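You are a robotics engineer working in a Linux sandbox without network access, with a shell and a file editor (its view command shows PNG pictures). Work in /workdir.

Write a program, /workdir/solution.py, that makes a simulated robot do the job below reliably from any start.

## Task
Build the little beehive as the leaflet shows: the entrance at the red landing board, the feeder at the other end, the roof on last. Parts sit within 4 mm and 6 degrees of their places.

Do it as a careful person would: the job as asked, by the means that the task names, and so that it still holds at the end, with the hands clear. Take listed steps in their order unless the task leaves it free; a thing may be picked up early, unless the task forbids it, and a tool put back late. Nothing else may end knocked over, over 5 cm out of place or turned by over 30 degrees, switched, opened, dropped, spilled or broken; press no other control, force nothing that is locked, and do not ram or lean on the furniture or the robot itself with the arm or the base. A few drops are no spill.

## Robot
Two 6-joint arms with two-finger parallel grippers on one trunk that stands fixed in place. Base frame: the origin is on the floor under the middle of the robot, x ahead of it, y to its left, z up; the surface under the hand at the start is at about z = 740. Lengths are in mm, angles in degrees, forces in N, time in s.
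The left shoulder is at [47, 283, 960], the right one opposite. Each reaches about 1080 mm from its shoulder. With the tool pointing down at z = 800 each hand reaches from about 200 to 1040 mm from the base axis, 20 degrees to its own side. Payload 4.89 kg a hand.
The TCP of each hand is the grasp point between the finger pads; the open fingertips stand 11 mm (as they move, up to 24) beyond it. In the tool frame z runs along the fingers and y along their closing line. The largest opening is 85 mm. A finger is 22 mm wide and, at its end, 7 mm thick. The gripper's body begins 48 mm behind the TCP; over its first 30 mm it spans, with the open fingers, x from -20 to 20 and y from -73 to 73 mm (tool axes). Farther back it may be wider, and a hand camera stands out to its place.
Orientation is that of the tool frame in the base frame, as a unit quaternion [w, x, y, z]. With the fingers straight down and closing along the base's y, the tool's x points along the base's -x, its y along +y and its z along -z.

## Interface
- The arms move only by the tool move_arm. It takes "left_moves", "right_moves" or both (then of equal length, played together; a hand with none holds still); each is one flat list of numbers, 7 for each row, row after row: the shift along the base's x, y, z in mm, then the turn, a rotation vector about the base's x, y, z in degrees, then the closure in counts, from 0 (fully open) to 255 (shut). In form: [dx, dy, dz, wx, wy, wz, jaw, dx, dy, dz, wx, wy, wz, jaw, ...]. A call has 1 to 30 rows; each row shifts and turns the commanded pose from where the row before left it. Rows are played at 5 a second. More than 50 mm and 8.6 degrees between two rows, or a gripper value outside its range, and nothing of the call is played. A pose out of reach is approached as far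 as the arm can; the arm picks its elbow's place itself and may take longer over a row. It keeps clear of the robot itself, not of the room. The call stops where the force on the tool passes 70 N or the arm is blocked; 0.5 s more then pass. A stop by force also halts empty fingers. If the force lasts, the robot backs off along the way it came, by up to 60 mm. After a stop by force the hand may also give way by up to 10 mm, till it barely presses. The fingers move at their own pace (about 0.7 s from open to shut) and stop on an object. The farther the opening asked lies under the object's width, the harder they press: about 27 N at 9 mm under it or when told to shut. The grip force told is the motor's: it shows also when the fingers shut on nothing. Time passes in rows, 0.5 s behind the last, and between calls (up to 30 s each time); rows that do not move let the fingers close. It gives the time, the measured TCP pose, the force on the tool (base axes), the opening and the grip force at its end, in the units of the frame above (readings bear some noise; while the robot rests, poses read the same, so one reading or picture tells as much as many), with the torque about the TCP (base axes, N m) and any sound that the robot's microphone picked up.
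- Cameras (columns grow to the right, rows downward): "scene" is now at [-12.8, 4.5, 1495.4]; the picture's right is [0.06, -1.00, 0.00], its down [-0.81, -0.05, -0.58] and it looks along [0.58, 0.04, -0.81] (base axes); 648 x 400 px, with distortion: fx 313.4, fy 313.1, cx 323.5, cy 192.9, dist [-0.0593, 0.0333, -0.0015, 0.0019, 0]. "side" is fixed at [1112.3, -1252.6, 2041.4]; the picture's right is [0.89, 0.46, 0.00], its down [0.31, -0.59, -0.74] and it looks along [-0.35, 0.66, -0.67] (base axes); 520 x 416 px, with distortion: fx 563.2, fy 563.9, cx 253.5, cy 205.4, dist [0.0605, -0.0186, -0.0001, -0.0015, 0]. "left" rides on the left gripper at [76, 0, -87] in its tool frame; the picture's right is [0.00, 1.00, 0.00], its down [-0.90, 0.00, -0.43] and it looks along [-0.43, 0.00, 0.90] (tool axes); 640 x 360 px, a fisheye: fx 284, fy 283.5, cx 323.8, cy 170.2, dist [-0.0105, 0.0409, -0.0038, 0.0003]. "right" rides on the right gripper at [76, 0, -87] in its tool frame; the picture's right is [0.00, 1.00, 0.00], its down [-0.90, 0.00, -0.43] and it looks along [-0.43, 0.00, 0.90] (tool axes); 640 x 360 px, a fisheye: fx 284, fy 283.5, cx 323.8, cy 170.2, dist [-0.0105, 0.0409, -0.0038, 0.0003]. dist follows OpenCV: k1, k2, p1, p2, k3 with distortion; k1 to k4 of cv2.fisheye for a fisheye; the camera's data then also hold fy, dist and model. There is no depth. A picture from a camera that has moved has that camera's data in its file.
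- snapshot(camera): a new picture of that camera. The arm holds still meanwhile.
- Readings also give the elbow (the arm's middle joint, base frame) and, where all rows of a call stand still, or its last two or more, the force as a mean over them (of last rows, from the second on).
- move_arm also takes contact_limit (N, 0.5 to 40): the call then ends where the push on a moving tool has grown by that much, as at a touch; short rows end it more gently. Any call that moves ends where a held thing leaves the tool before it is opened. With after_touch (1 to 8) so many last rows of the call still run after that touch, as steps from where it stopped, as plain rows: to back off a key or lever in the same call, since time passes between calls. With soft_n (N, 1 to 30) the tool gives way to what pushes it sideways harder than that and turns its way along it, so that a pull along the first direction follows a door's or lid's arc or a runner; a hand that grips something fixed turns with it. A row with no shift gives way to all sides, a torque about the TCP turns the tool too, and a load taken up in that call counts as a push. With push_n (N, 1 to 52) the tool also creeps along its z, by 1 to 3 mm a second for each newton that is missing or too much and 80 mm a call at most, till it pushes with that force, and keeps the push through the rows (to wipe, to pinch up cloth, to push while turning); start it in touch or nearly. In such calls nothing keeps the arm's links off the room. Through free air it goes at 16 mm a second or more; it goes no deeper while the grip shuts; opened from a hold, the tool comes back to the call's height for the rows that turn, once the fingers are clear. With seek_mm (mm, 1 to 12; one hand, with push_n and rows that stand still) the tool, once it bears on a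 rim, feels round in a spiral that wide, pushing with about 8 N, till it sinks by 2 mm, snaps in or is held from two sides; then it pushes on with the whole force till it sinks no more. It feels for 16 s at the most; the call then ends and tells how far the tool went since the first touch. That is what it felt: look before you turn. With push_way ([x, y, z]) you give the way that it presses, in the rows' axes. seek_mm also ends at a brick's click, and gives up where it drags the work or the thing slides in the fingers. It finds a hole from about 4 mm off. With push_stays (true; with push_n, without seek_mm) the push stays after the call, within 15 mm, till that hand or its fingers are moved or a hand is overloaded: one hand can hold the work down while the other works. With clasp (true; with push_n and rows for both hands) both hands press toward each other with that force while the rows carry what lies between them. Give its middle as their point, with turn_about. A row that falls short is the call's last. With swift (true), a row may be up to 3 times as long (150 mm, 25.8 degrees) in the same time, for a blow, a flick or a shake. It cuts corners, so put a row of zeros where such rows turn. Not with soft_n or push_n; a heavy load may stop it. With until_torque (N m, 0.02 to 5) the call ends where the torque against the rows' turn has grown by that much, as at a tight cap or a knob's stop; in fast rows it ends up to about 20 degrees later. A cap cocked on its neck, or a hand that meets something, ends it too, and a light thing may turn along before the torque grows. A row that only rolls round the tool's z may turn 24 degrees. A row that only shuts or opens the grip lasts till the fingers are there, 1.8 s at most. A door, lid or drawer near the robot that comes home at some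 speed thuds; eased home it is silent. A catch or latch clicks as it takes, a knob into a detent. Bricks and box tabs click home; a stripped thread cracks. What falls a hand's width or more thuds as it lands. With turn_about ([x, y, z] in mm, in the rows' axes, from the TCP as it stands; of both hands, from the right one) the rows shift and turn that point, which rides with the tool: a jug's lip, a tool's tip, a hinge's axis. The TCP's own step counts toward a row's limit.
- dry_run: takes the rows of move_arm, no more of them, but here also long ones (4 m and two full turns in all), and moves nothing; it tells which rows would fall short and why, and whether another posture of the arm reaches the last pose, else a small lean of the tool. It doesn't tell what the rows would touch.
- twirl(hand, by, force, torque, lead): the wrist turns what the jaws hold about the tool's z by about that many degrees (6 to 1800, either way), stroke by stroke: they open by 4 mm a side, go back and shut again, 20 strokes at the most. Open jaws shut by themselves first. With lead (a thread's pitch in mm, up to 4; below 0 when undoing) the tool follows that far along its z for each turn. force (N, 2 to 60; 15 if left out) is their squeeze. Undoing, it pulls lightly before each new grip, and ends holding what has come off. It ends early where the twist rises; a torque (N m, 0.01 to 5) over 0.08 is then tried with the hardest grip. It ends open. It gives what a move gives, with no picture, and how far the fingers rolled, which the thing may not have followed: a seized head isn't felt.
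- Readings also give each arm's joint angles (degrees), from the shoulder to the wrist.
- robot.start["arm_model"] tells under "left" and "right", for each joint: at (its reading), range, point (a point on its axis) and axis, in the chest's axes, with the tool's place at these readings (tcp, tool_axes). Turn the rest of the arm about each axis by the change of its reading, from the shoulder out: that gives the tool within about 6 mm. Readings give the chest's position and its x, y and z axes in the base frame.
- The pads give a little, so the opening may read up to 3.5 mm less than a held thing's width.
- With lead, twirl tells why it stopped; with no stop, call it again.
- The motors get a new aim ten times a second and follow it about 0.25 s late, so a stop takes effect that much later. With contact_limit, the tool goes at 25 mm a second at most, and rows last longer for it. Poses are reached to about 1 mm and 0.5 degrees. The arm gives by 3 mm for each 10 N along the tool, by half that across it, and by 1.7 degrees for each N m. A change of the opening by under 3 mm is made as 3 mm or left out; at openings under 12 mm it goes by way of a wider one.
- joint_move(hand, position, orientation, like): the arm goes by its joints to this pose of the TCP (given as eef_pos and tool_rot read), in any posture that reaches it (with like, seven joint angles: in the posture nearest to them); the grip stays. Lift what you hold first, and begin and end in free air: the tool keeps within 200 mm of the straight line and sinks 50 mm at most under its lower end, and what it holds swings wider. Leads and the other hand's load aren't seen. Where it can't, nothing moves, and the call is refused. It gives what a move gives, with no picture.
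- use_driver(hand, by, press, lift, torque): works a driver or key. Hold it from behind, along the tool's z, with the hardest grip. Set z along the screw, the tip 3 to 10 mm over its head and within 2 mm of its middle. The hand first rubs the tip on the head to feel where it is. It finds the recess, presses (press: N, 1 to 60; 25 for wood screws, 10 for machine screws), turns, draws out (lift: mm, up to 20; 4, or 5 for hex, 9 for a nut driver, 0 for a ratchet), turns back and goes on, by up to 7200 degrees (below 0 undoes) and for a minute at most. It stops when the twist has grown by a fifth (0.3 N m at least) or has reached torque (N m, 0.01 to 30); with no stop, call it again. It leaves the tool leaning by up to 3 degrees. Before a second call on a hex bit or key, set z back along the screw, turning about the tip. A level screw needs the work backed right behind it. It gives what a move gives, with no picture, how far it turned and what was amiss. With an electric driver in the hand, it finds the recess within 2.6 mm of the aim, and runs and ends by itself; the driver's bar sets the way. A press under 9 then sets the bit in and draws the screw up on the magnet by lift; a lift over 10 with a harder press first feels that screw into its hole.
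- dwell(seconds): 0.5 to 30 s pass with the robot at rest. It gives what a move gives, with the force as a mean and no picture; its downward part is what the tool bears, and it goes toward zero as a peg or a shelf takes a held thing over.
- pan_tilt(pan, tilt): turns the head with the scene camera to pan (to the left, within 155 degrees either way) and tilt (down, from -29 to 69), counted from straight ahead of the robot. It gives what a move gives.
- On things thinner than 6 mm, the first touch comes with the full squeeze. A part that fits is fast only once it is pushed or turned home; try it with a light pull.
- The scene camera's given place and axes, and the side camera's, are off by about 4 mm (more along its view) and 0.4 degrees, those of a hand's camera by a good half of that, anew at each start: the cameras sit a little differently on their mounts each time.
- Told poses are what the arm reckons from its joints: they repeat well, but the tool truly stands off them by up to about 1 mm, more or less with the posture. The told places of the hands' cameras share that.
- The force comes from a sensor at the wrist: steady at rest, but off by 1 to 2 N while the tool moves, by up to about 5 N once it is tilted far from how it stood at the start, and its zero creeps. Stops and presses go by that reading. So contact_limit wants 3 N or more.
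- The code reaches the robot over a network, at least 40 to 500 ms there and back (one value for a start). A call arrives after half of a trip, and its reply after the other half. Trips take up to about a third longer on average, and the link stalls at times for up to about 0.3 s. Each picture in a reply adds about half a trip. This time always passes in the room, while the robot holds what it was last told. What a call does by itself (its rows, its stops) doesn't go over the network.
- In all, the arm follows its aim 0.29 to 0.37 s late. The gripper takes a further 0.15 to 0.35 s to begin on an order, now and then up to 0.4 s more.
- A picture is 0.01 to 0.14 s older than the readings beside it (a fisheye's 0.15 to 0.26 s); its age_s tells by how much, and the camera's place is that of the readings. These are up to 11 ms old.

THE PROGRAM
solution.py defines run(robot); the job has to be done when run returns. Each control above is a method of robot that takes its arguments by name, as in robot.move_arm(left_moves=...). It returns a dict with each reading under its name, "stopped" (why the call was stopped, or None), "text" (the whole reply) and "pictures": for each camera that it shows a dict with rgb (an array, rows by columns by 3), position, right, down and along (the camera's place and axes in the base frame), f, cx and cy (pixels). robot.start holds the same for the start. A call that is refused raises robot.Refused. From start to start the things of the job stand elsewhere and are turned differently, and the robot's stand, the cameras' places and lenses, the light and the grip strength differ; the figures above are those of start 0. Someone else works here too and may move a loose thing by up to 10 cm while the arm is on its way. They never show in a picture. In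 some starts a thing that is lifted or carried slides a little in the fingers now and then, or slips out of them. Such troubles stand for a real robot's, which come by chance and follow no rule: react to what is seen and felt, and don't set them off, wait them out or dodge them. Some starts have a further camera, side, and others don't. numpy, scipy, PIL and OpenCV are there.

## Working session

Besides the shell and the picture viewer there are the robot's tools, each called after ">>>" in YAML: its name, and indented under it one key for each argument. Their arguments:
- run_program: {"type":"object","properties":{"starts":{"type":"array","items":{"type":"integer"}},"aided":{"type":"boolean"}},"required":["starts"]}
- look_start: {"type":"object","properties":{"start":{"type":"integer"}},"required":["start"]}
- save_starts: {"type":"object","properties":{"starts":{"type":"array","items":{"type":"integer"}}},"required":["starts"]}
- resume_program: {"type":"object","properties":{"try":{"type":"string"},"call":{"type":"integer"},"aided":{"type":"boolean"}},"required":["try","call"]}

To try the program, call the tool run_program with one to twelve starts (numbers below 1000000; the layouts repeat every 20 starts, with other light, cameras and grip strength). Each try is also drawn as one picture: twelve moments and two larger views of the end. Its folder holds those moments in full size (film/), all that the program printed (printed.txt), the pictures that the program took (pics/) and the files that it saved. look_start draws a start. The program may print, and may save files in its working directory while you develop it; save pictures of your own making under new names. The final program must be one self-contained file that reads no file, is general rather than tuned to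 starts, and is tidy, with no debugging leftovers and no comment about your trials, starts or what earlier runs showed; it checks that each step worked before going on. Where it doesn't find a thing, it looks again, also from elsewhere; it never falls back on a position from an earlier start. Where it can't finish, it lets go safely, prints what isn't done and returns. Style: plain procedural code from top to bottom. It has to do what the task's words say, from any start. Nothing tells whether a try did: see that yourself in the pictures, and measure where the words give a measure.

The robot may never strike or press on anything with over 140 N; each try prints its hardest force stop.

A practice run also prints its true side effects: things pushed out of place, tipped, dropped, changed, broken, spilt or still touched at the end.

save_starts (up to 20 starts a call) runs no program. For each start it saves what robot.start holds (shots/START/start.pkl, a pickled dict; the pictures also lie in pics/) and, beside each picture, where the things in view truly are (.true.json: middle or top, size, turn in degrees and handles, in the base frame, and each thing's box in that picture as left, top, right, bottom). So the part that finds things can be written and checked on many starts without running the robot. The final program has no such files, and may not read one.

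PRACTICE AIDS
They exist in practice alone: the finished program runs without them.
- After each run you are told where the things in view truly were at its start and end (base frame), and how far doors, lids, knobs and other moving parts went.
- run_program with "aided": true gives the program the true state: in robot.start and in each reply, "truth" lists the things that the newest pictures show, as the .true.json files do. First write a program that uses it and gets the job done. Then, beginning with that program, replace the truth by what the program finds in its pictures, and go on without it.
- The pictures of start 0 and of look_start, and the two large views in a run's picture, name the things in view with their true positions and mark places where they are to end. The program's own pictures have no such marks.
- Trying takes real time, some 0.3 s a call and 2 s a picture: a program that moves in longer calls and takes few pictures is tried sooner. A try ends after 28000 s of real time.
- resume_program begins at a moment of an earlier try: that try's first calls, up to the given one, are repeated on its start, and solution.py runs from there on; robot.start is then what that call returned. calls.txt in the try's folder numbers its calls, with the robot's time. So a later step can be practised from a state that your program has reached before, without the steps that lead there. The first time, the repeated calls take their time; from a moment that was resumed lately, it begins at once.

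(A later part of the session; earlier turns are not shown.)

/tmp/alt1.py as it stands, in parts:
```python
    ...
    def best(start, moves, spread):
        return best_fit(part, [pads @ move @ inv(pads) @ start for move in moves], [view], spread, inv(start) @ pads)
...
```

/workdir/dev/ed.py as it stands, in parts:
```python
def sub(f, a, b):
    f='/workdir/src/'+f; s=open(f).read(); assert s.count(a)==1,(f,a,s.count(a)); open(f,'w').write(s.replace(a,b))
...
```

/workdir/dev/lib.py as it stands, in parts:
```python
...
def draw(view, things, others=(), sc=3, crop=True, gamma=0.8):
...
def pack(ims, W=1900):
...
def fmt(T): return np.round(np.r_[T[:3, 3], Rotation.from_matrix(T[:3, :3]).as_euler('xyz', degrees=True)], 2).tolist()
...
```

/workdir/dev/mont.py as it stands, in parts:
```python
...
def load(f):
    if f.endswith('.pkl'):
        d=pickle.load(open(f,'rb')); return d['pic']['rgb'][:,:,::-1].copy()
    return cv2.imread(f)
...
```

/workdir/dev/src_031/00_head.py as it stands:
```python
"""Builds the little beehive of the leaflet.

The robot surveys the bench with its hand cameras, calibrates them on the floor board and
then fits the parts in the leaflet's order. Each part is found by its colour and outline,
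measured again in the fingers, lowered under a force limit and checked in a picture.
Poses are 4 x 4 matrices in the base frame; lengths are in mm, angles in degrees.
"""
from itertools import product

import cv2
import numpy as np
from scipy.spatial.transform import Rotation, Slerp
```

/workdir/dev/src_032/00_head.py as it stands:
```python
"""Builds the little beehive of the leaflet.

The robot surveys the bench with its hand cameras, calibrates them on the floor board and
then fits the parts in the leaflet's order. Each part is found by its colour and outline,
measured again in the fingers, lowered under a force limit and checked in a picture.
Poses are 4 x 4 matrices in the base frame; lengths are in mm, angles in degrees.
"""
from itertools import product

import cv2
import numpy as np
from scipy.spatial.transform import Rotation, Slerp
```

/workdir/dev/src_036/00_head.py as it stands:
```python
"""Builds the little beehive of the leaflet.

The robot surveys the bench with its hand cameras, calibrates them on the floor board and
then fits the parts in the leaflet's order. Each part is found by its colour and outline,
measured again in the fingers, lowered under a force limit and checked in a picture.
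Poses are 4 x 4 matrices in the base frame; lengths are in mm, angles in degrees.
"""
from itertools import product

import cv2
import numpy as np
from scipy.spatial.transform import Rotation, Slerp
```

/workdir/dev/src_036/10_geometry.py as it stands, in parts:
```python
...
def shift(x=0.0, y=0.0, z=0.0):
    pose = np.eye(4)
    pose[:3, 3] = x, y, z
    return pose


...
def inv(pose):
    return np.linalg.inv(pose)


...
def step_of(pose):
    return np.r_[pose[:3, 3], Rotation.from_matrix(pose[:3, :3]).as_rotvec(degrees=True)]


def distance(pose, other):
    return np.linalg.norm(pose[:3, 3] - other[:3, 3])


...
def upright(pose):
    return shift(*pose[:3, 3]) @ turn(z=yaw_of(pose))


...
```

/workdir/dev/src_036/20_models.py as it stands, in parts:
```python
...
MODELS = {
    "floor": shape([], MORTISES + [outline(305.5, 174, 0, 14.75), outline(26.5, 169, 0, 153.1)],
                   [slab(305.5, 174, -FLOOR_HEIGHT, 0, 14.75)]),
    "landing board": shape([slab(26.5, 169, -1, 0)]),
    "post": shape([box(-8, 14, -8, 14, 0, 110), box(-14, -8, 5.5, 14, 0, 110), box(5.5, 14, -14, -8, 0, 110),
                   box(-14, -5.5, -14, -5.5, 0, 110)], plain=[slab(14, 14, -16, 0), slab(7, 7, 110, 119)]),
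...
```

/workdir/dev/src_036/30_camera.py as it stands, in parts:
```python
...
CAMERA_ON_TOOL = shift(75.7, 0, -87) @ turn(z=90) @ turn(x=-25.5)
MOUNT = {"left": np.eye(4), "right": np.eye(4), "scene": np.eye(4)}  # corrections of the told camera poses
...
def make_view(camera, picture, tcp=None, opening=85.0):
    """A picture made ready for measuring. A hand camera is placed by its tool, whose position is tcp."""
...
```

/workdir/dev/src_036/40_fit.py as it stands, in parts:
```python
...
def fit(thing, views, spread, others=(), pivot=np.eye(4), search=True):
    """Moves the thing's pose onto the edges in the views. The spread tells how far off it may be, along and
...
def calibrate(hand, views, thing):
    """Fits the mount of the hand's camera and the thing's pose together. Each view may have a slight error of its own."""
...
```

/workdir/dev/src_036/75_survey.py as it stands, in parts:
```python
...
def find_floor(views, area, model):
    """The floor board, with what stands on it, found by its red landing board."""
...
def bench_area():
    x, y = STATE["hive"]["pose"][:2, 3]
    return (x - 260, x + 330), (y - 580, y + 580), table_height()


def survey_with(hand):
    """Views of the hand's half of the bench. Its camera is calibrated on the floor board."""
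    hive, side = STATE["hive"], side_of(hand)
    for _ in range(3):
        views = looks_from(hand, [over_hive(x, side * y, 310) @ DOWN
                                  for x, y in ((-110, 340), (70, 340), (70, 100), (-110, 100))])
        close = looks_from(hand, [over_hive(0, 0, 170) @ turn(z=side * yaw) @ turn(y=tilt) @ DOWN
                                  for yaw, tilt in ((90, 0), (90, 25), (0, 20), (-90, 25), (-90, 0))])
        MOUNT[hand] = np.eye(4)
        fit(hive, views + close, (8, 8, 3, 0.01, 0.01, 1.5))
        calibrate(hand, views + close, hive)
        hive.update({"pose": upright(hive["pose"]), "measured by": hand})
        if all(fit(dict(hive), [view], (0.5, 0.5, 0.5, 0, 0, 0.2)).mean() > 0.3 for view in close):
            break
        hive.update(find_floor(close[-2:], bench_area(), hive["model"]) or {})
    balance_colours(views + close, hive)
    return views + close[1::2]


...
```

View /workdir/dev/s278.png

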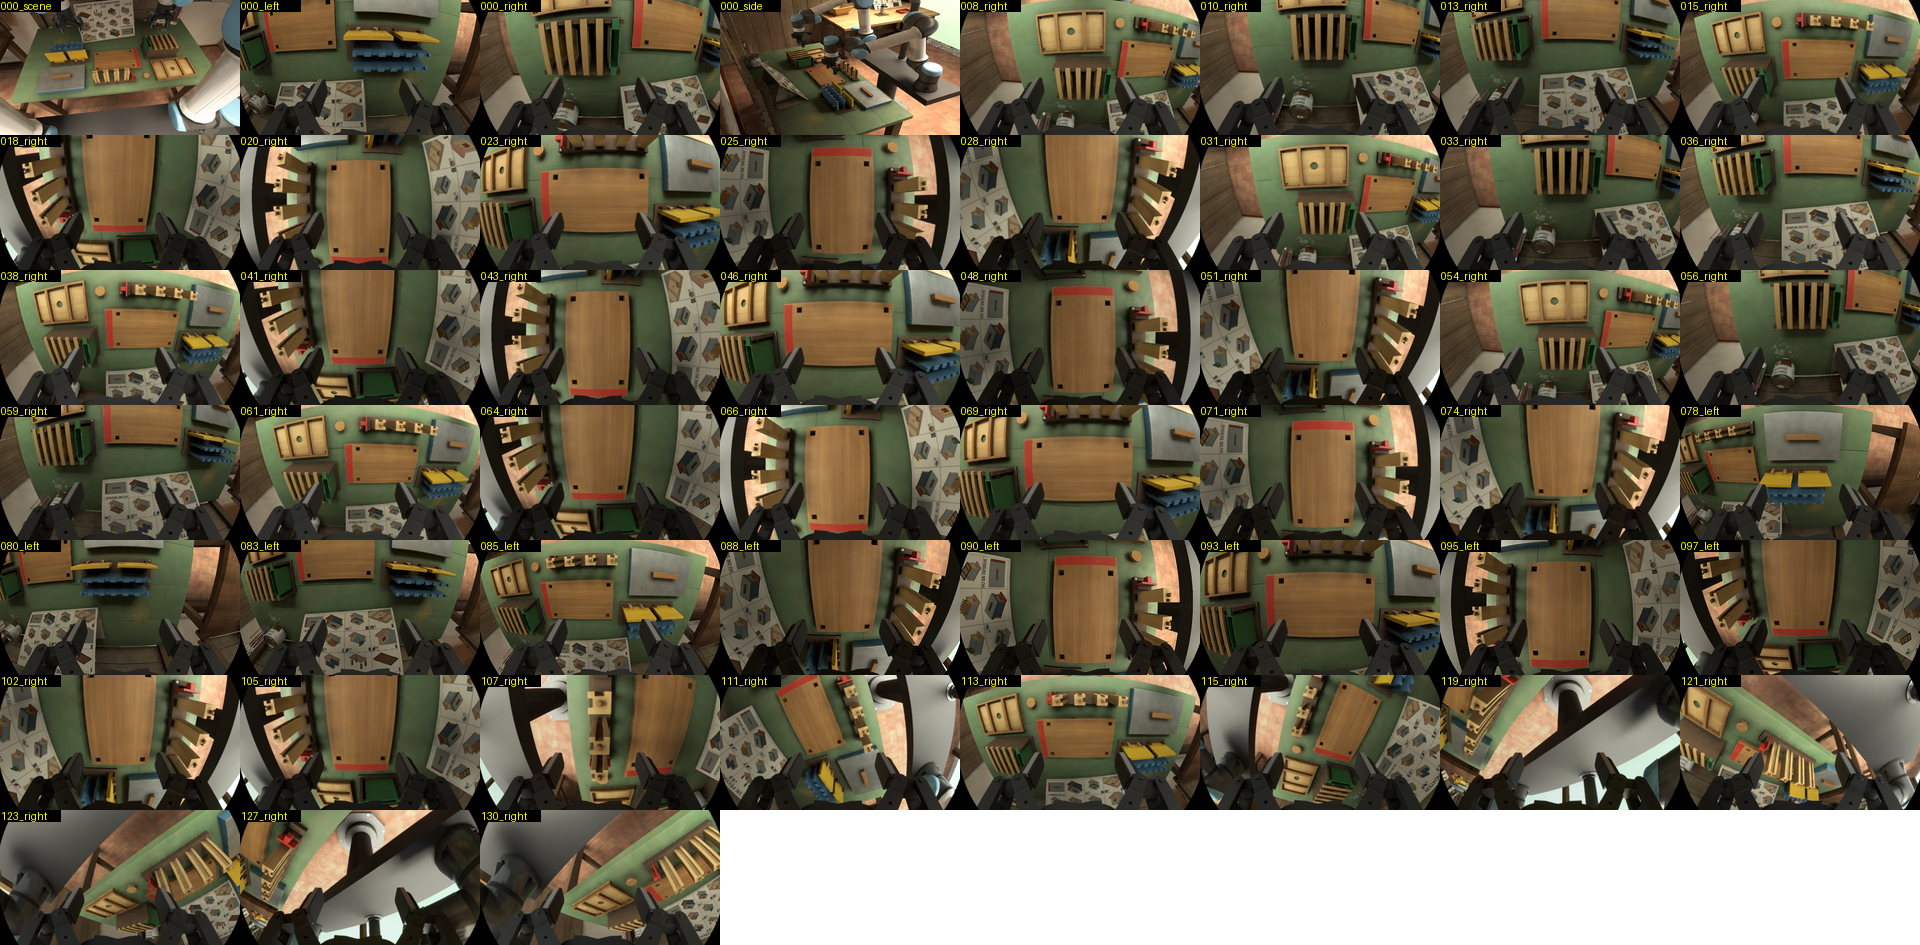

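```bash
cd /workdir && cat src/30_camera.py; sed -n 1,179p src/40_fit.py; cat runs/037_start278/pics/018_right.json; cat runs/037_start278/pics/000_scene.json
```

```text
# ---------------------------------------------------------------- cameras

CAMERA_ON_TOOL = shift(75.7, 0, -87) @ turn(z=90) @ turn(x=-25.5)
MOUNT = {"left": np.eye(4), "right": np.eye(4), "scene": np.eye(4)}  # corrections of the told camera poses
GAINS = {"left": np.ones(3), "right": np.ones(3), "scene": np.ones(3)}  # corrections of the cameras' colour casts


def make_view(camera, picture, tcp=None, opening=85.0):
    """A picture made ready for measuring. A hand camera is placed by its tool, whose position is tcp."""
    axes = np.array([picture["right"], picture["down"], picture["along"]], float).T
    told, tool = shift(*picture["position"]), None
    told[:3, :3] = Rotation.from_matrix(axes).as_matrix()
    if tcp is not None:
        tool = told @ inv(CAMERA_ON_TOOL)
        tool[:3, 3] = tcp
        told = tool @ CAMERA_ON_TOOL
    rgb = cv2.GaussianBlur(picture["rgb"].astype(np.float32) / 255, (0, 0), 0.7)
    return {"camera": camera, "told": told, "tool": tool, "opening": opening, "rgb": rgb,
            "lab": cv2.cvtColor(rgb, cv2.COLOR_RGB2Lab) * np.float32([1, 1.3, 1.3]),
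            "unclaimed": np.ones(rgb.shape[:2], np.float32),
            "focal": vec(picture["f"], picture.get("fy", picture["f"])),
            "centre": vec(picture["cx"], picture["cy"]),
            "dist": vec(*picture["dist"]), "fisheye": picture["model"] == "fisheye"}


def eye_of(view):
    return view["told"] @ MOUNT[view["camera"]]


def to_pixels(view, points):
    """The pixels of points given in the camera's own frame."""
    k = view["dist"]
    if view["fisheye"]:
        radius = np.hypot(points[..., 0], points[..., 1]) + 1e-9
        angle = np.arctan2(radius, points[..., 2])
        a2 = np.minimum(angle, 1.5) ** 2
        flat = points[..., :2] * (angle * (1 + a2 * (k[0] + a2 * (k[1] + a2 * (k[2] + a2 * k[3])))) / radius)[..., None]
    else:
        x, y = (points[..., i] / np.maximum(points[..., 2], 1.0) for i in (0, 1))
        r2 = np.minimum(x * x + y * y, 3.0)
        radial = 1 + r2 * (k[0] + r2 * (k[1] + r2 * k[4]))
        flat = np.stack([x * radial + 2 * k[2] * x * y + k[3] * (r2 + 2 * x * x),
                         y * radial + 2 * k[3] * x * y + k[2] * (r2 + 2 * y * y)], -1)
    return flat * view["focal"] + view["centre"]


def project(view, points):
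    return to_pixels(view, apply(inv(eye_of(view)), points))


def in_picture(view, pixels, margin=4):
    size = vec(*view["rgb"].shape[1::-1])
    inside = ((pixels > margin) & (pixels < size - 1 - margin)).all(-1)
    if view["fisheye"]:
        inside &= np.linalg.norm(pixels - view["centre"], axis=-1) < 1.06 * view["focal"][0]
    return inside


def sample(image, pixels):
    maps = pixels.astype(np.float32)
    return cv2.remap(image, maps[..., 0], maps[..., 1], cv2.INTER_LINEAR)


# ---------------------------------------------------------------- fitting models to the edges in pictures
# A thing is a dict with its kind, its model and its pose; while "hand" is set, the pose is in that tool's frame.

CHANCE = 0.27  # the support that an edge sample finds by chance


def model_of(kind, toppled):
    """Some parts show more of their edges once they have toppled."""
    return MODELS.get("lying " + kind, MODELS[kind]) if toppled else MODELS[kind]


def make_thing(kind, pose):
    return {"kind": kind, "model": model_of(kind, lean_of(pose) > 25), "pose": pose, "hand": None}


def pose_in(view, thing):
    return view["tool"] @ thing["pose"] if thing["hand"] else thing["pose"]


def hidden(view, points, things):
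    """Which points the things or the hand's own fingers hide in this view."""
    eye = eye_of(view)[:3, 3]
    solids = [(pose_in(view, t), t["model"]["boxes"]) for t in things if t["hand"] in (None, view["camera"])]
    if view["tool"] is not None:
        fingers = np.array(finger_boxes(view["opening"]) + HAND_BODY[:1] + HAND_BODY[2:5], float)
        solids.append((view["tool"], fingers + vec(-0.7, 0.7)))
    length = np.linalg.norm(points - eye, axis=1)
    rays, covered = (points - eye) / length[:, None], np.zeros(len(points), bool)
    for pose, boxes in solids:
        start, turned = apply(inv(pose), eye), rays @ pose[:3, :3]
        bounds = np.array([[boxes[:, :, 0].min(0), boxes[:, :, 1].max(0)]]).transpose(0, 2, 1)
        near = ~covered & (first_hit(bounds, start, turned) < length)
        covered[near] = first_hit(boxes, start, turned[near]) < length[near]
    return covered


def edge_profiles(view, thing, others, reach):
    """The thing's visible edge samples, with the picture's edge strength across each of them."""
    pose, edges = pose_in(view, thing), thing["model"]["edges"]
    points = apply(pose, edges[:, :3])
    pixels = project(view, points)
    along = project(view, points + edges[:, 3:] @ pose[:3, :3].T) - pixels
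    scale = view["focal"][0] / np.linalg.norm(points - eye_of(view)[:3, 3], axis=1)
    keep = in_picture(view, pixels) & (np.linalg.norm(along, axis=1) > 0.25 * scale)
    keep[keep] = ~hidden(view, points[keep], [thing] + [t for t in others if t is not thing])
    if keep.sum() < 3:
        return None
    pixels, along = pixels[keep], along[keep] / np.linalg.norm(along[keep], axis=1, keepdims=True)
    normal = along[:, ::-1] * vec(-1, 1)
    across = np.arange(-reach - 1, reach + 1.1, 0.5)
    track = pixels[:, None] + across[None, :, None] * normal[:, None]
    colours = sum(sample(view["lab"], track + slip * along[:, None]) for slip in (-1.5, 0, 1.5)) / 3
    strength = np.linalg.norm(colours[:, 2:] - colours[:, :-2], axis=2)
    return {"view": view, "thing": thing, "local": edges[keep, :3], "axis": np.abs(edges[keep, 3:]).argmax(1),
            "pixels": pixels, "normal": normal, "across": across[1:-1], "strength": strength,
            "scale": scale[keep], "unclaimed": sample(view["unclaimed"], track[:, 2:-2])}


def edge_peaks(seen):
    """The sub-pixel places and the weights of the maxima of edge strength."""
    strength = seen["strength"]
    before, middle, after = strength[:, :-2], strength[:, 1:-1], strength[:, 2:]
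    is_peak = (middle > before) & (middle >= after)
    bend = np.minimum(before - 2 * middle + after, -1e-6)
    seen["place"] = seen["across"][1:-1] + np.where(is_peak, 0.25 * (before - after) / bend, 0)
    seen["weight"] = is_peak * seen["unclaimed"] * middle ** 2 / (middle ** 2 + 2.0 ** 2) * middle / (middle + 4)


def edge_offsets(seen, pose, eye):
    pixels = to_pixels(seen["view"], apply(inv(eye) @ pose, seen["local"]))
    return ((pixels - seen["pixels"]) * seen["normal"]).sum(1)


def offset_slopes(seen, pivot=None):
    """How the edge samples move across their edges for a step of the thing about a pivot, or else of the camera."""
    pose, eye = pose_in(seen["view"], seen["thing"]), eye_of(seen["view"])
    steps = [nudge(0.05 * row) for row in np.eye(6)]
    if pivot is None:
        return np.stack([edge_offsets(seen, pose, eye @ s) for s in steps], 1) / 0.05
    return np.stack([edge_offsets(seen, pose @ pivot @ s @ inv(pivot), eye) for s in steps], 1) / 0.05


def pull(seen, offsets, width):
    """For each sample, the way to its likeliest edge and the trust in it."""
    miss = seen["place"] - offsets[:, None]
    liking = seen["weight"] * np.exp(-0.5 * (miss / width) ** 2)
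    best = liking.argmax(1)[:, None]
    return np.take_along_axis(miss, best, 1)[:, 0], np.take_along_axis(liking, best, 1)[:, 0]


def search_step(seens, spread, pivot):
    """The step, within about the spread, that lays the most samples on edges."""
    rng = np.random.default_rng(1)
    slopes = np.vstack([offset_slopes(s, pivot) for s in seens])
    place, weight = (np.vstack([s[key] for s in seens]) for key in ("place", "weight"))
    chosen = rng.permutation(len(slopes))[:500]
    slopes, place, weight = slopes[chosen], place[chosen], weight[chosen]
    across = seens[0]["across"]
    steps, rows = np.zeros((1, 6)), np.arange(len(slopes))
    for width, size, count in ((2.0, 1.0, 3000), (1.5, 0.3, 1500), (1.0, 0.12, 1000), (0.8, 0.05, 600)):
        table = (weight[:, None] * np.exp(-0.5 * ((place[:, None] - across[None, :, None]) / width) ** 2)).max(2)
        table[:, [0, -1]] = 0
        parents = steps[rng.integers(len(steps), size=count)]
        steps = np.vstack([steps, parents + rng.normal(size=(count, 6)) * spread * size])
        cells = np.clip(np.rint((steps @ slopes.T - across[0]) * 2).astype(int), 0, len(across) - 1)
        score = table[rows, cells].mean(1) - 0.004 * ((steps / spread) ** 2).sum(1)
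        steps = steps[np.argsort(-score)[:max(1, count // 60)]]
    return steps[0]


def gather(views, thing, others, reach):
    seens = [s for s in (edge_profiles(view, thing, others, reach) for view in views) if s]
    for seen in seens:
        edge_peaks(seen)
    return seens


def refine(step, so_far, spread, terms, width):
    """Improves a step that draws samples onto their edges. The terms pair what was seen with its slopes; the spread
    holds the step, added to the way gone so far, back."""
    for _ in range(5):
        lhs, rhs = np.diag(spread ** -2), -(so_far + step) / spread ** 2
        for seen, slope in terms:
            miss, trust = pull(seen, slope @ step, width)
            lhs, rhs = lhs + (slope.T * trust) @ slope, rhs + (slope.T * trust) @ miss
        step = step + np.linalg.solve(lhs, rhs)
    return step


def fit(thing, views, spread, others=(), pivot=np.eye(4), search=True):
    """Moves the thing's pose onto the edges in the views. The spread tells how far off it may be, along and
    about the axes of the pivot, a frame on the thing. Gives for each visible sample how well it lies on an edge."""
    spread = np.maximum(vec(*spread), 1e-3)
    first = thing["pose"] @ pivot
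    seens = gather(views, thing, others, 4)
    if seens and search:
        slopes = np.vstack([offset_slopes(s, pivot) for s in seens])
        reach = int(np.clip(2.5 * np.percentile(np.linalg.norm(slopes * spread, axis=1), 90), 4, 40))
        thing["pose"] = first @ nudge(search_step(gather(views, thing, others, reach), spread, pivot)) @ inv(pivot)
    for width in (1.5, 1.0, 0.8):
        terms = [(seen, offset_slopes(seen, pivot)) for seen in gather(views, thing, others, 4)]
        if not terms:
            return np.zeros(1)
        step = refine(np.zeros(6), step_of(inv(first) @ thing["pose"] @ pivot), spread, terms, width)
        thing["pose"] = thing["pose"] @ pivot @ nudge(step) @ inv(pivot)
    return np.concatenate([pull(seen, slope @ step, 0.8)[1] for seen, slope in terms])


def claim_edges(view, things):
    """Marks the edges in the view that these things account for, so that they count for nothing else."""
    for thing in [thing for thing in things if thing["hand"] in (None, view["camera"])]:
        model = MODELS.get("lying " + thing["kind"], thing["model"])
        for seen in gather([view], dict(thing, model=model), things, 4):
            miss, trust = pull(seen, np.zeros(len(seen["pixels"])), 1.5)
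            middles = seen["pixels"] + miss[:, None] * seen["normal"]
            halves = seen["normal"][:, ::-1] * vec(-1, 1) * 4 * seen["scale"][:, None]
            strokes = np.stack([middles - halves, middles + halves], 1)[trust > 0.35]
            cv2.polylines(view["unclaimed"], np.int32(8 * strokes), False, 0, 2, shift=3)
    return view


def calibrate(hand, views, thing):
    """Fits the mount of the hand's camera and the thing's pose together. Each view may have a slight error of its own."""
    spread = np.r_[np.repeat([5, 0.5], 3), 10, 10, 10, 0.05, 0.05, 5, np.tile(np.repeat([0.3, 0.02], 3), len(views))]
    errors = np.zeros(6 * len(views))
    for width in (3.0, 2.0, 1.5, 1.0, 0.8, 0.8):
        terms = []
        for k, view in enumerate(views):
            for seen in gather([view], thing, (), 8):
                slope = np.zeros((len(seen["local"]), 2 + len(views), 6))
                slope[:, 0] = slope[:, 2 + k] = offset_slopes(seen)
                slope[:, 1] = offset_slopes(seen, np.eye(4))
                terms.append((seen, slope.reshape(len(slope), -1)))
        so_far = np.r_[step_of(MOUNT[hand]), np.zeros(6 + len(errors))]
        step = refine(np.r_[np.zeros(12), errors], so_far, spread, terms, width)
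        MOUNT[hand] = MOUNT[hand] @ nudge(step[:6])
        thing["pose"], errors = thing["pose"] @ nudge(step[6:12]), step[12:]


{"position": [540.8, 41.1, 1020.5], "right": [1.0, 0.006, -0.0009], "down": [0.0059, -0.9014, 0.433], "along": [0.0018, -0.433, -0.9014], "f": 284.0, "cx": 323.8, "cy": 170.2, "fy": 283.5, "dist": [-0.0105, 0.0409, -0.0038, 0.0003], "model": "fisheye", "age_s": 0.185}{"position": [-14.3, -8.0, 1493.9], "right": [-0.1119, -0.9937, 0.0], "down": [-0.8199, 0.0923, -0.565], "along": [0.5615, -0.0632, -0.8251], "f": 358.5, "cx": 323.5, "cy": 192.9, "fy": 358.2, "dist": [-0.0593, 0.0333, -0.0015, 0.0019, 0], "model": "radial", "age_s": 0.102}
```

```bash
cd /workdir && cat > dev/t85.py <<'E'
exec(open('/workdir/dev/lib.py').read())
import json,os
from PIL import Image
def loadp(f):
    p=json.load(open(f[:-4]+'.json')); p['rgb']=np.array(Image.open(f).convert('RGB')); cam=f.split('_')[-1][:-4]
    v=make_view(cam,p)
    if cam!='scene': v=make_view(cam,p,(v['told']@inv(CAMERA_ON_TOOL))[:3,3],85)
    v['raw']=p['rgb']; v['name']=os.path.basename(f)[:-4]; return v
def pics(run,cam): return [f for f in sorted(glob.glob(f'/workdir/runs/{run}/pics/*_{cam}.png')) if not os.path.basename(f).startswith('000')]
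E
cat > dev/t86.py <<'E'
exec(open('/workdir/dev/t85.py').read())
run='037_start278'
hive=find_floor([loadp(f'/workdir/runs/{run}/pics/000_scene.png')],((150, 1000), (-600, 600), 740), MODELS["floor"]); print('first',fmt(hive['pose']))
ims=[]
for hand,groups in (('right',3),('left',1)):
  fs=pics(run,hand)
  for g in range(groups):
    vs=[loadp(f) for f in fs[9*g:9*g+9]]; close=vs[4:]
    MOUNT[hand]=np.eye(4)
    s=fit(hive,vs,(8,8,3,.01,.01,1.5)); print(hand,g,'fit',fmt(hive['pose']),round(s.mean(),2))
    calibrate(hand,vs,hive); hive['pose']=upright(hive['pose']); print('  cal',fmt(hive['pose']),step_of(MOUNT[hand]),[round(fit(dict(hive),[v],(.5,.5,.5,0,0,.2)).mean(),2) for v in vs])
    if g==0: ims+=[draw(v,[hive],sc=1.4,crop=False) for v in close[1:3]]
    if hand=='right': hive.update(find_floor(close[-2:],(lambda x,y:((x - 260, x + 330), (y - 580, y + 580), hive['pose'][2,3]-24))(*hive['pose'][:2,3]),hive['model']) or {}); print('  refound',fmt(hive['pose']))
cv2.imwrite('dev/v.png',pack(ims,1900))
E
time python3 dev/t86.py
```

```text
first [540.35, -35.47, 764.03, 0.0, -0.0, -89.27]
right 0 fit [531.17, -44.1, 763.91, 0.0, -0.0, -89.84] 0.36
  cal [529.29, -47.18, 762.65, 0.0, 0.0, -90.05] [-4.93 -3.13  2.77 -0.07  0.21  0.28] [np.float64(0.6), np.float64(0.62), np.float64(0.61), np.float64(0.57), np.float64(0.33), np.float64(0.38), np.float64(0.6), np.float64(0.28), np.float64(0.2)]
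  refound [543.43, -46.81, 762.74, 0.0, -0.0, -90.11]
right 1 fit [530.85, -44.04, 764.04, 0.0, -0.0, -89.79] 0.36
  cal [529.39, -47.07, 761.65, 0.0, 0.0, -90.01] [-5.21 -2.8   4.18 -0.01  0.26  0.22] [np.float64(0.6), np.float64(0.61), np.float64(0.63), np.float64(0.62), np.float64(0.3), np.float64(0.29), np.float64(0.64), np.float64(0.28), np.float64(0.21)]
  refound [543.56, -46.76, 761.68, 0.0, -0.0, -90.06]
right 2 fit [530.98, -44.24, 764.1, 0.0, -0.0, -89.77] 0.36
  cal [529.46, -47.04, 761.96, 0.0, 0.0, -90.03] [-5.   -2.62  3.85  0.    0.25  0.25] [np.float64(0.58), np.float64(0.61), np.float64(0.59), np.float64(0.61), np.float64(0.3), np.float64(0.3), np.float64(0.64), np.float64(0.29), np.float64(0.2)]
  refound [543.36, -46.73, 762.03, -0.0, -0.0, -90.09]
left 0 fit [531.87, -39.33, 767.75, 0.0, -0.0, -89.94] 0.46
  cal [534.42, -41.02, 764.42, 0.0, 0.0, -90.01] [-1.91  1.73  4.35 -0.05  0.02  0.07] [np.float64(0.67), np.float64(0.73), np.float64(0.7), np.float64(0.68), np.float64(0.72), np.float64(0.72), np.float64(0.71), np.float64(0.72), np.float64(0.7)]
real	0m5.364s
user	0m8.918s
sys	0m0.258s
```

View /workdir/dev/v.png

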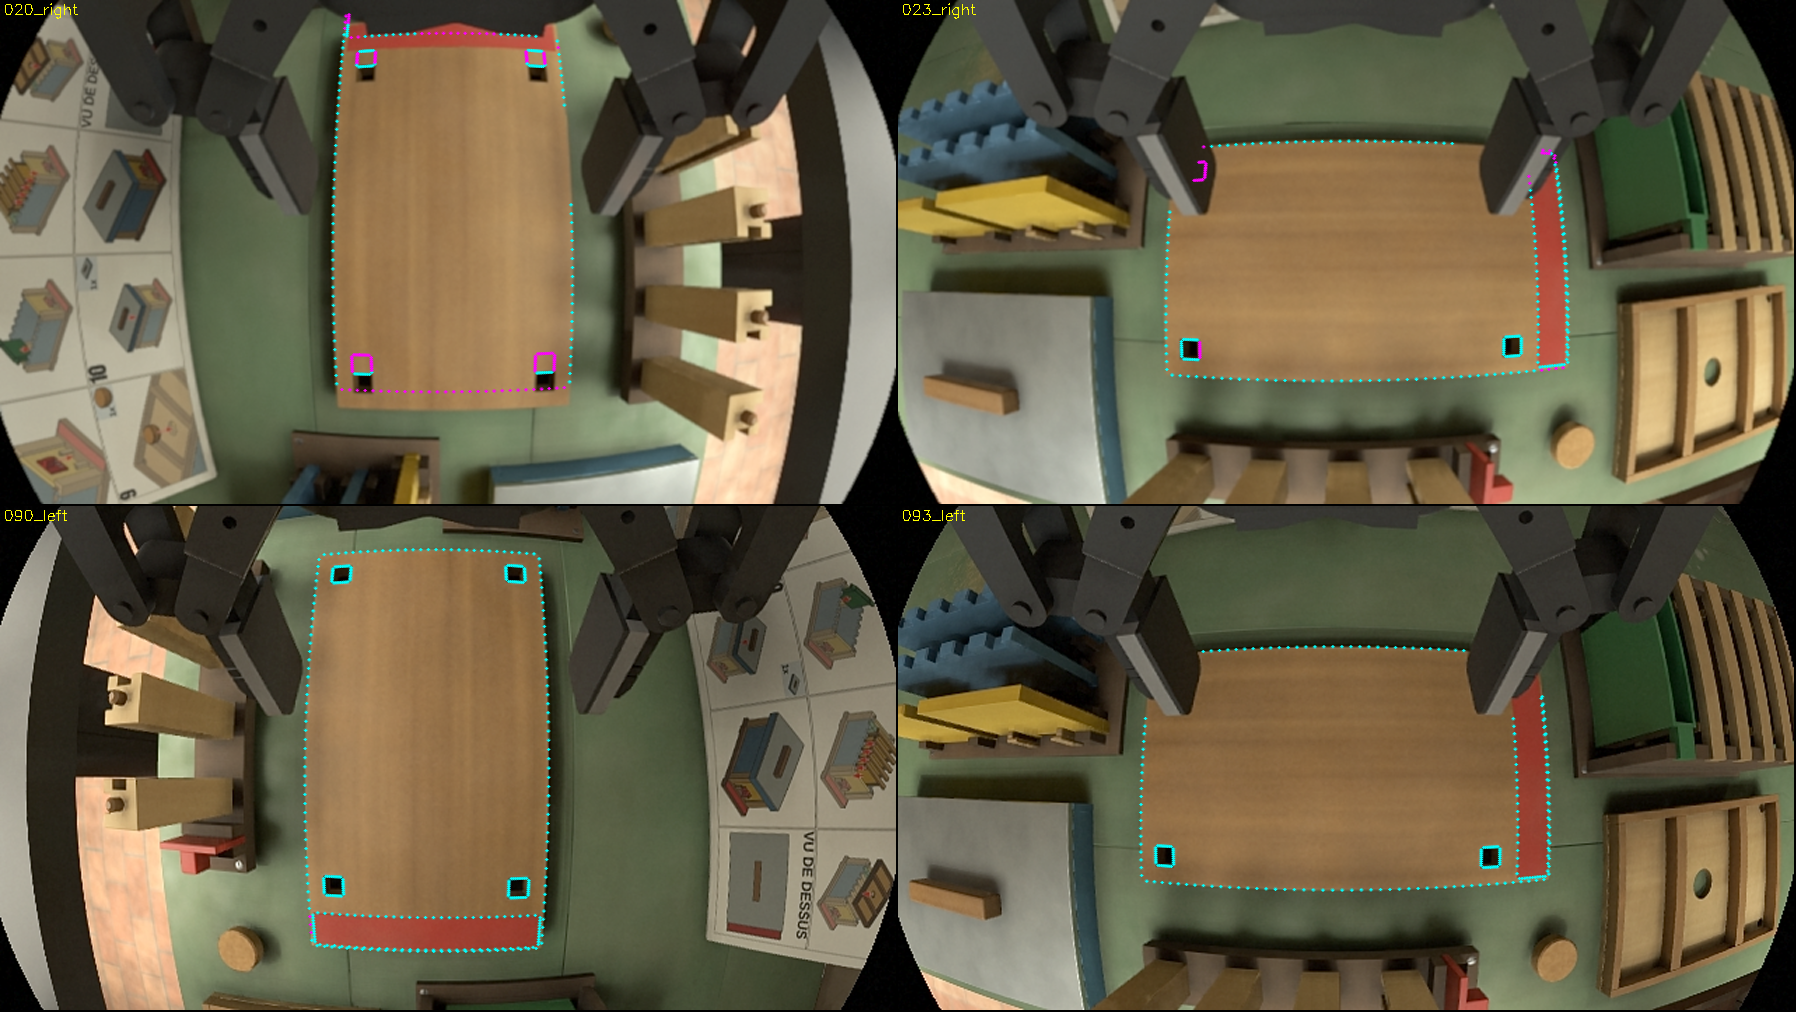

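```bash
cd /workdir && nproc && python3 - <<'E'
exec(open('dev/ed.py').read())
s=open('src/40_fit.py').read()
s=s.replace('def calibrate(hand, views, thing):','def fit_mount(hand, views, thing):')
s=s.rstrip('\n')+'''


def calibrate(hand, views, thing):
    """Fits the mount and the thing's pose from several first guesses, since one may end on the wrong edges, and keeps
    the best. Gives the support in the view that suits it least."""
    results = []
    for x, y in product((0, -6, 6), repeat=2):
        MOUNT[hand], trial = shift(x, y), dict(thing)
        fit(trial, views, (8, 8, 3, 0.01, 0.01, 1.5))
        fit_mount(hand, views, trial)
        supports = [fit(dict(trial), [view], (0.5, 0.5, 0.5, 0, 0, 0.2), search=False).mean() for view in views]
        results.append((supports, MOUNT[hand], upright(trial["pose"])))
    supports, MOUNT[hand], thing["pose"] = max(results, key=lambda result: sum(result[0]))
    return min(supports, default=0)


'''
open('src/40_fit.py','w').write(s)
sub('75_survey.py','''        MOUNT[hand] = np.eye(4)
        fit(hive, views + close, (8, 8, 3, 0.01, 0.01, 1.5))
        calibrate(hand, views + close, hive)
        hive.update({"pose": upright(hive["pose"]), "measured by": hand})
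        if all(fit(dict(hive), [view], (0.5, 0.5, 0.5, 0, 0, 0.2)).mean() > 0.3 for view in close):
            break
        hive.update(find_floor(close[-2:], bench_area(), hive["model"]) or {})
''','''        if calibrate(hand, views + close, hive) > 0.3:
            break
        hive.update(find_floor(close[-2:], bench_area(), hive["model"]) or {})
    hive["measured by"] = hand
''')
E
cat > dev/t87.py <<'E'
import os; os.environ['OMP_NUM_THREADS']=os.environ['OPENBLAS_NUM_THREADS']='1'
exec(open('/workdir/dev/t85.py').read()); cv2.setNumThreads(1)
import time
def one(run):
    out=[]
    hive=find_floor([loadp(f'/workdir/runs/{run}/pics/000_scene.png')],((150, 1000), (-600, 600), 740), MODELS["floor"])
    for hand in ('right','left'):
        vs=[loadp(f) for f in pics(run,hand)[:9]]
        old=dict(hive); MOUNT[hand]=np.eye(4); fit(old,vs,(8,8,3,.01,.01,1.5)); fit_mount(hand,vs,old); m0=MOUNT[hand]
        t=time.process_time(); s=calibrate(hand,vs,hive); t=time.process_time()-t
        out.append('%s %s min %.2f mount %s dOld %.2f %.0fs'%(run[-3:],hand[0],s,np.round(step_of(MOUNT[hand]),1).tolist(),distance(m0,MOUNT[hand]),t))
    return ' | '.join(out)
if __name__=='__main__':
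    from multiprocessing import Pool
    runs=sorted(os.path.basename(r) for r in glob.glob('/workdir/runs/03[27]_start*'))[::-1]
    with Pool(os.cpu_count()) as P:
        for r in P.imap(one,runs): print(r,flush=True)
E
time timeout 500 python3 dev/t87.py
```

```text
2
278 r min 0.58 mount [2.8, 2.5, 3.3, -0.3, 0.1, 0.2] dOld 9.54 4s | 278 l min 0.68 mount [-1.9, 1.7, 4.3, -0.1, 0.0, 0.1] dOld 0.00 4s
277 r min 0.67 mount [3.1, 0.2, 0.3, -0.1, -0.1, -0.0] dOld 0.02 4s | 277 l min 0.64 mount [0.6, 0.2, 0.7, 0.1, -0.3, -0.1] dOld 0.03 4s
275 r min 0.66 mount [2.0, 2.3, -7.4, -0.0, -0.1, 0.2] dOld 0.00 4s | 275 l min 0.69 mount [2.6, 3.3, -5.4, -0.2, -0.1, 0.0] dOld 0.02 4s
273 r min 0.67 mount [1.5, 2.1, 1.4, -0.0, 0.1, -0.0] dOld 0.03 4s | 273 l min 0.67 mount [3.0, 0.6, 0.9, -0.3, -0.0, 0.2] dOld 0.00 4s
271 r min 0.59 mount [0.3, 0.1, 1.7, 0.2, -0.2, -0.0] dOld 0.13 4s | 271 l min 0.68 mount [-1.1, -0.1, 1.7, 0.1, 0.1, 0.0] dOld 0.01 4s
270 r min 0.68 mount [-0.2, -1.4, 1.4, -0.2, 0.1, 0.0] dOld 0.00 4s | 270 l min 0.71 mount [-0.2, 3.7, 1.2, -0.0, 0.2, -0.3] dOld 0.02 4s
269 r min 0.70 mount [0.2, 1.3, 2.7, -0.0, 0.0, 0.0] dOld 0.01 4s | 269 l min 0.63 mount [0.2, 1.6, 7.1, -0.1, 0.2, 0.1] dOld 0.05 4s
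267 r min 0.71 mount [2.7, -1.3, -1.5, -0.3, -0.4, 0.2] dOld 0.02 4s | 267 l min 0.62 mount [2.1, -1.6, -2.2, 0.1, 0.2, -0.2] dOld 0.01 4s
266 r min 0.66 mount [0.5, -0.5, 1.3, 0.0, 0.1, 0.1] dOld 0.00 4s | 266 l min 0.73 mount [1.0, -1.1, 1.9, 0.0, 0.0, -0.1] dOld 0.06 4s
264 r min 0.63 mount [1.6, -0.6, 2.4, 0.0, -0.2, 0.1] dOld 0.03 4s | 264 l min 0.67 mount [-0.1, 0.6, 2.3, 0.1, -0.2, 0.0] dOld 0.02 4s
263 r min 0.71 mount [1.7, 3.3, 5.2, -0.1, 0.1, -0.0] dOld 0.01 4s | 263 l min 0.74 mount [-1.7, -1.6, 3.8, 0.1, 0.0, 0.1] dOld 0.01 4s
262 r min 0.71 mount [0.8, 0.7, -2.0, -0.0, -0.0, 0.1] dOld 0.01 4s | 262 l min 0.72 mount [-0.7, 2.3, 4.5, 0.3, 0.2, -0.1] dOld 0.02 4s
259 r min 0.67 mount [-0.6, 2.4, 1.2, -0.3, 0.1, 0.0] dOld 0.03 4s | 259 l min 0.76 mount [-0.9, -2.6, 2.3, 0.1, 0.2, -0.3] dOld 0.01 4s
258 r min 0.57 mount [1.3, -0.3, 4.8, 0.0, 0.0, -0.0] dOld 0.04 5s | 258 l min 0.65 mount [2.4, 1.1, 0.1, -0.1, 0.0, -0.0] dOld 0.02 5s
256 r min 0.65 mount [1.6, 0.6, 2.0, 0.1, -0.0, -0.2] dOld 0.01 4s | 256 l min 0.60 mount [-0.9, -0.0, 0.7, 0.1, 0.1, -0.2] dOld 0.02 4s
254 r min 0.75 mount [0.7, 1.5, -0.2, -0.1, 0.1, 0.2] dOld 0.01 4s | 254 l min 0.71 mount [-0.7, 1.2, 0.5, 0.0, 0.2, 0.0] dOld 0.01 4s
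252 r min 0.64 mount [2.3, -0.5, -1.5, -0.1, 0.2, 0.0] dOld 0.02 4s | 252 l min 0.62 mount [-1.4, 1.6, -1.7, 0.2, -0.2, -0.3] dOld 0.05 5s
251 r min 0.66 mount [0.1, 3.3, -6.1, -0.2, 0.2, -0.1] dOld 0.02 4s | 251 l min 0.76 mount [0.8, -1.2, -0.1, 0.2, -0.1, -0.3] dOld 0.19 4s
249 r min 0.56 mount [-0.3, -2.7, 1.6, -0.1, -0.1, 0.2] dOld 0.02 4s | 249 l min 0.66 mount [0.1, 0.4, -0.5, -0.1, 0.0, 0.2] dOld 0.00 4s
248 r min 0.64 mount [1.6, 1.0, 0.1, -0.0, -0.0, 0.1] dOld 0.02 4s | 248 l min 0.70 mount [1.0, 0.4, -4.0, -0.1, 0.3, -0.1] dOld 0.14 4s
245 r min 0.66 mount [-0.6, -1.0, -2.0, 0.3, 0.3, 0.1] dOld 0.02 4s | 245 l min 0.65 mount [-0.4, -0.5, 2.7, 0.2, 0.2, -0.2] dOld 0.07 4s
242 r min 0.63 mount [1.4, 2.2, 4.5, -0.3, -0.0, -0.1] dOld 0.01 4s | 242 l min 0.62 mount [-0.0, 0.4, 1.3, -0.1, -0.0, -0.1] dOld 0.00 4s
241 r min 0.61 mount [-0.8, -0.4, 4.0, 0.2, -0.0, -0.0] dOld 0.02 4s | 241 l min 0.69 mount [1.0, -1.4, -1.9, -0.1, 0.2, 0.0] dOld 0.00 4s
240 r min 0.64 mount [0.3, 2.3, 2.1, -0.3, -0.1, 0.0] dOld 0.00 4s | 240 l min 0.64 mount [-0.1, 0.9, -2.7, -0.0, 0.1, 0.0] dOld 0.00 4s
real	2m0.314s
user	3m51.977s
sys	0m4.865s
```

```bash
cd /workdir && tail -50 src/40_fit.py | cat -A | tail -50 | cut -c1-150; grep -n "calibrate" src/*.py; diff -r src dev/src_036 | head -120
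```

```text
        step = refine(np.zeros(6), step_of(inv(first) @ thing["pose"] @ pivot), spread, terms, width)$
        thing["pose"] = thing["pose"] @ pivot @ nudge(step) @ inv(pivot)$
    return np.concatenate([pull(seen, slope @ step, 0.8)[1] for seen, slope in terms])$
$
$
def claim_edges(view, things):$
    """Marks the edges in the view that these things account for, so that they count for nothing else."""$
    for thing in [thing for thing in things if thing["hand"] in (None, view["camera"])]:$
        model = MODELS.get("lying " + thing["kind"], thing["model"])$
        for seen in gather([view], dict(thing, model=model), things, 4):$
            miss, trust = pull(seen, np.zeros(len(seen["pixels"])), 1.5)$
            middles = seen["pixels"] + miss[:, None] * seen["normal"]$
            halves = seen["normal"][:, ::-1] * vec(-1, 1) * 4 * seen["scale"][:, None]$
            strokes = np.stack([middles - halves, middles + halves], 1)[trust > 0.35]$
            cv2.polylines(view["unclaimed"], np.int32(8 * strokes), False, 0, 2, shift=3)$
    return view$
$
$
def fit_mount(hand, views, thing):$
    """Fits the mount of the hand's camera and the thing's pose together. Each view may have a slight error of its own."""$
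    spread = np.r_[np.repeat([5, 0.5], 3), 10, 10, 10, 0.05, 0.05, 5, np.tile(np.repeat([0.3, 0.02], 3), len(views))]$
    errors = np.zeros(6 * len(views))$
    for width in (3.0, 2.0, 1.5, 1.0, 0.8, 0.8):$
        terms = []$
        for k, view in enumerate(views):$
            for seen in gather([view], thing, (), 8):$
                slope = np.zeros((len(seen["local"]), 2 + len(views), 6))$
                slope[:, 0] = slope[:, 2 + k] = offset_slopes(seen)$
                slope[:, 1] = offset_slopes(seen, np.eye(4))$
                terms.append((seen, slope.reshape(len(slope), -1)))$
        so_far = np.r_[step_of(MOUNT[hand]), np.zeros(6 + len(errors))]$
        step = refine(np.r_[np.zeros(12), errors], so_far, spread, terms, width)$
        MOUNT[hand] = MOUNT[hand] @ nudge(step[:6])$
        thing["pose"], errors = thing["pose"] @ nudge(step[6:12]), step[12:]$
$
$
def calibrate(hand, views, thing):$
    """Fits the mount and the thing's pose from several first guesses, since one may end on the wrong edges, and keeps$
    the best. Gives the support in the view that suits it least."""$
    results = []$
    for x, y in product((0, -6, 6), repeat=2):$
        MOUNT[hand], trial = shift(x, y), dict(thing)$
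        fit(trial, views, (8, 8, 3, 0.01, 0.01, 1.5))$
        fit_mount(hand, views, trial)$
        supports = [fit(dict(trial), [view], (0.5, 0.5, 0.5, 0, 0, 0.2), search=False).mean() for view in views]$
        results.append((supports, MOUNT[hand], upright(trial["pose"])))$
    supports, MOUNT[hand], thing["pose"] = max(results, key=lambda result: sum(result[0]))$
    return min(supports, default=0)$
$
$
src/00_head.py:3:The robot surveys the bench with its hand cameras, calibrates them on the floor board and
src/40_fit.py:180:def calibrate(hand, views, thing):
src/75_survey.py:66:    """Views of the hand's half of the bench. Its camera is calibrated on the floor board."""
src/75_survey.py:73:        if calibrate(hand, views + close, hive) > 0.3:
diff -r src/40_fit.py dev/src_036/40_fit.py
162c162
< def fit_mount(hand, views, thing):
---
> def calibrate(hand, views, thing):
178,191d177
< 
< 
< def calibrate(hand, views, thing):
<     """Fits the mount and the thing's pose from several first guesses, since one may end on the wrong edges, and keeps
<     the best. Gives the support in the view that suits it least."""
<     results = []
<     for x, y in product((0, -6, 6), repeat=2):
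<         MOUNT[hand], trial = shift(x, y), dict(thing)
<         fit(trial, views, (8, 8, 3, 0.01, 0.01, 1.5))
<         fit_mount(hand, views, trial)
<         supports = [fit(dict(trial), [view], (0.5, 0.5, 0.5, 0, 0, 0.2), search=False).mean() for view in views]
<         results.append((supports, MOUNT[hand], upright(trial["pose"])))
<     supports, MOUNT[hand], thing["pose"] = max(results, key=lambda result: sum(result[0]))
<     return min(supports, default=0)
diff -r src/75_survey.py dev/src_036/75_survey.py
73c73,77
<         if calibrate(hand, views + close, hive) > 0.3:
---
>         MOUNT[hand] = np.eye(4)
>         fit(hive, views + close, (8, 8, 3, 0.01, 0.01, 1.5))
>         calibrate(hand, views + close, hive)
>         hive.update({"pose": upright(hive["pose"]), "measured by": hand})
>         if all(fit(dict(hive), [view], (0.5, 0.5, 0.5, 0, 0, 0.2)).mean() > 0.3 for view in close):
76d79
<     hive["measured by"] = hand
```

```bash
cd /workdir && sed -n 55,95p src/75_survey.py; cat dev/build.sh; grep -n "^import\|^from" src/00_head.py; wc -l solution.py
```

```text
        call("pan_tilt", pan=pan, tilt=tilt)
        picture = STATE["robot"].snapshot(camera="scene")["pictures"]["scene"]
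    return None


def bench_area():
    x, y = STATE["hive"]["pose"][:2, 3]
    return (x - 260, x + 330), (y - 580, y + 580), table_height()


def survey_with(hand):
    """Views of the hand's half of the bench. Its camera is calibrated on the floor board."""
    hive, side = STATE["hive"], side_of(hand)
    for _ in range(3):
        views = looks_from(hand, [over_hive(x, side * y, 310) @ DOWN
                                  for x, y in ((-110, 340), (70, 340), (70, 100), (-110, 100))])
        close = looks_from(hand, [over_hive(0, 0, 170) @ turn(z=side * yaw) @ turn(y=tilt) @ DOWN
                                  for yaw, tilt in ((90, 0), (90, 25), (0, 20), (-90, 25), (-90, 0))])
        if calibrate(hand, views + close, hive) > 0.3:
            break
        hive.update(find_floor(close[-2:], bench_area(), hive["model"]) or {})
    hive["measured by"] = hand
    balance_colours(views + close, hive)
    return views + close[1::2]


def survey():
    """Finds the leaflet, the parts and their racks."""
    for hand in HANDS:
        move(hand, [at_height(tool_pose(hand), max(tool_pose(hand)[2, 3], STATE["hive"]["pose"][2, 3] + 310))])
        park(hand)
    views = survey_with("right") + survey_with("left")
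    THINGS.append(make_thing("table", shift(z=table_height())))
    THINGS.extend(find_leaflet(views, bench_area(), THINGS))
    for kind, (count, *_) in KINDS.items():
        parts = find(kind, views, bench_area(), THINGS, count)
        THINGS.extend(parts + racks_of(parts, table_height()))
    THINGS.extend(find_post_rack(loose_parts("post"), views, THINGS))


def looks_around(hand, pose):
#!/bin/bash
# usage: build.sh [extra files...]; with none, the final program
cd /workdir; cat src/*.py "$@" > solution.py; python -m py_compile solution.py && wc -l solution.py
8:from itertools import product
10:import cv2
11:import numpy as np
12:from scipy.spatial.transform import Rotation, Slerp
1830 solution.py
```

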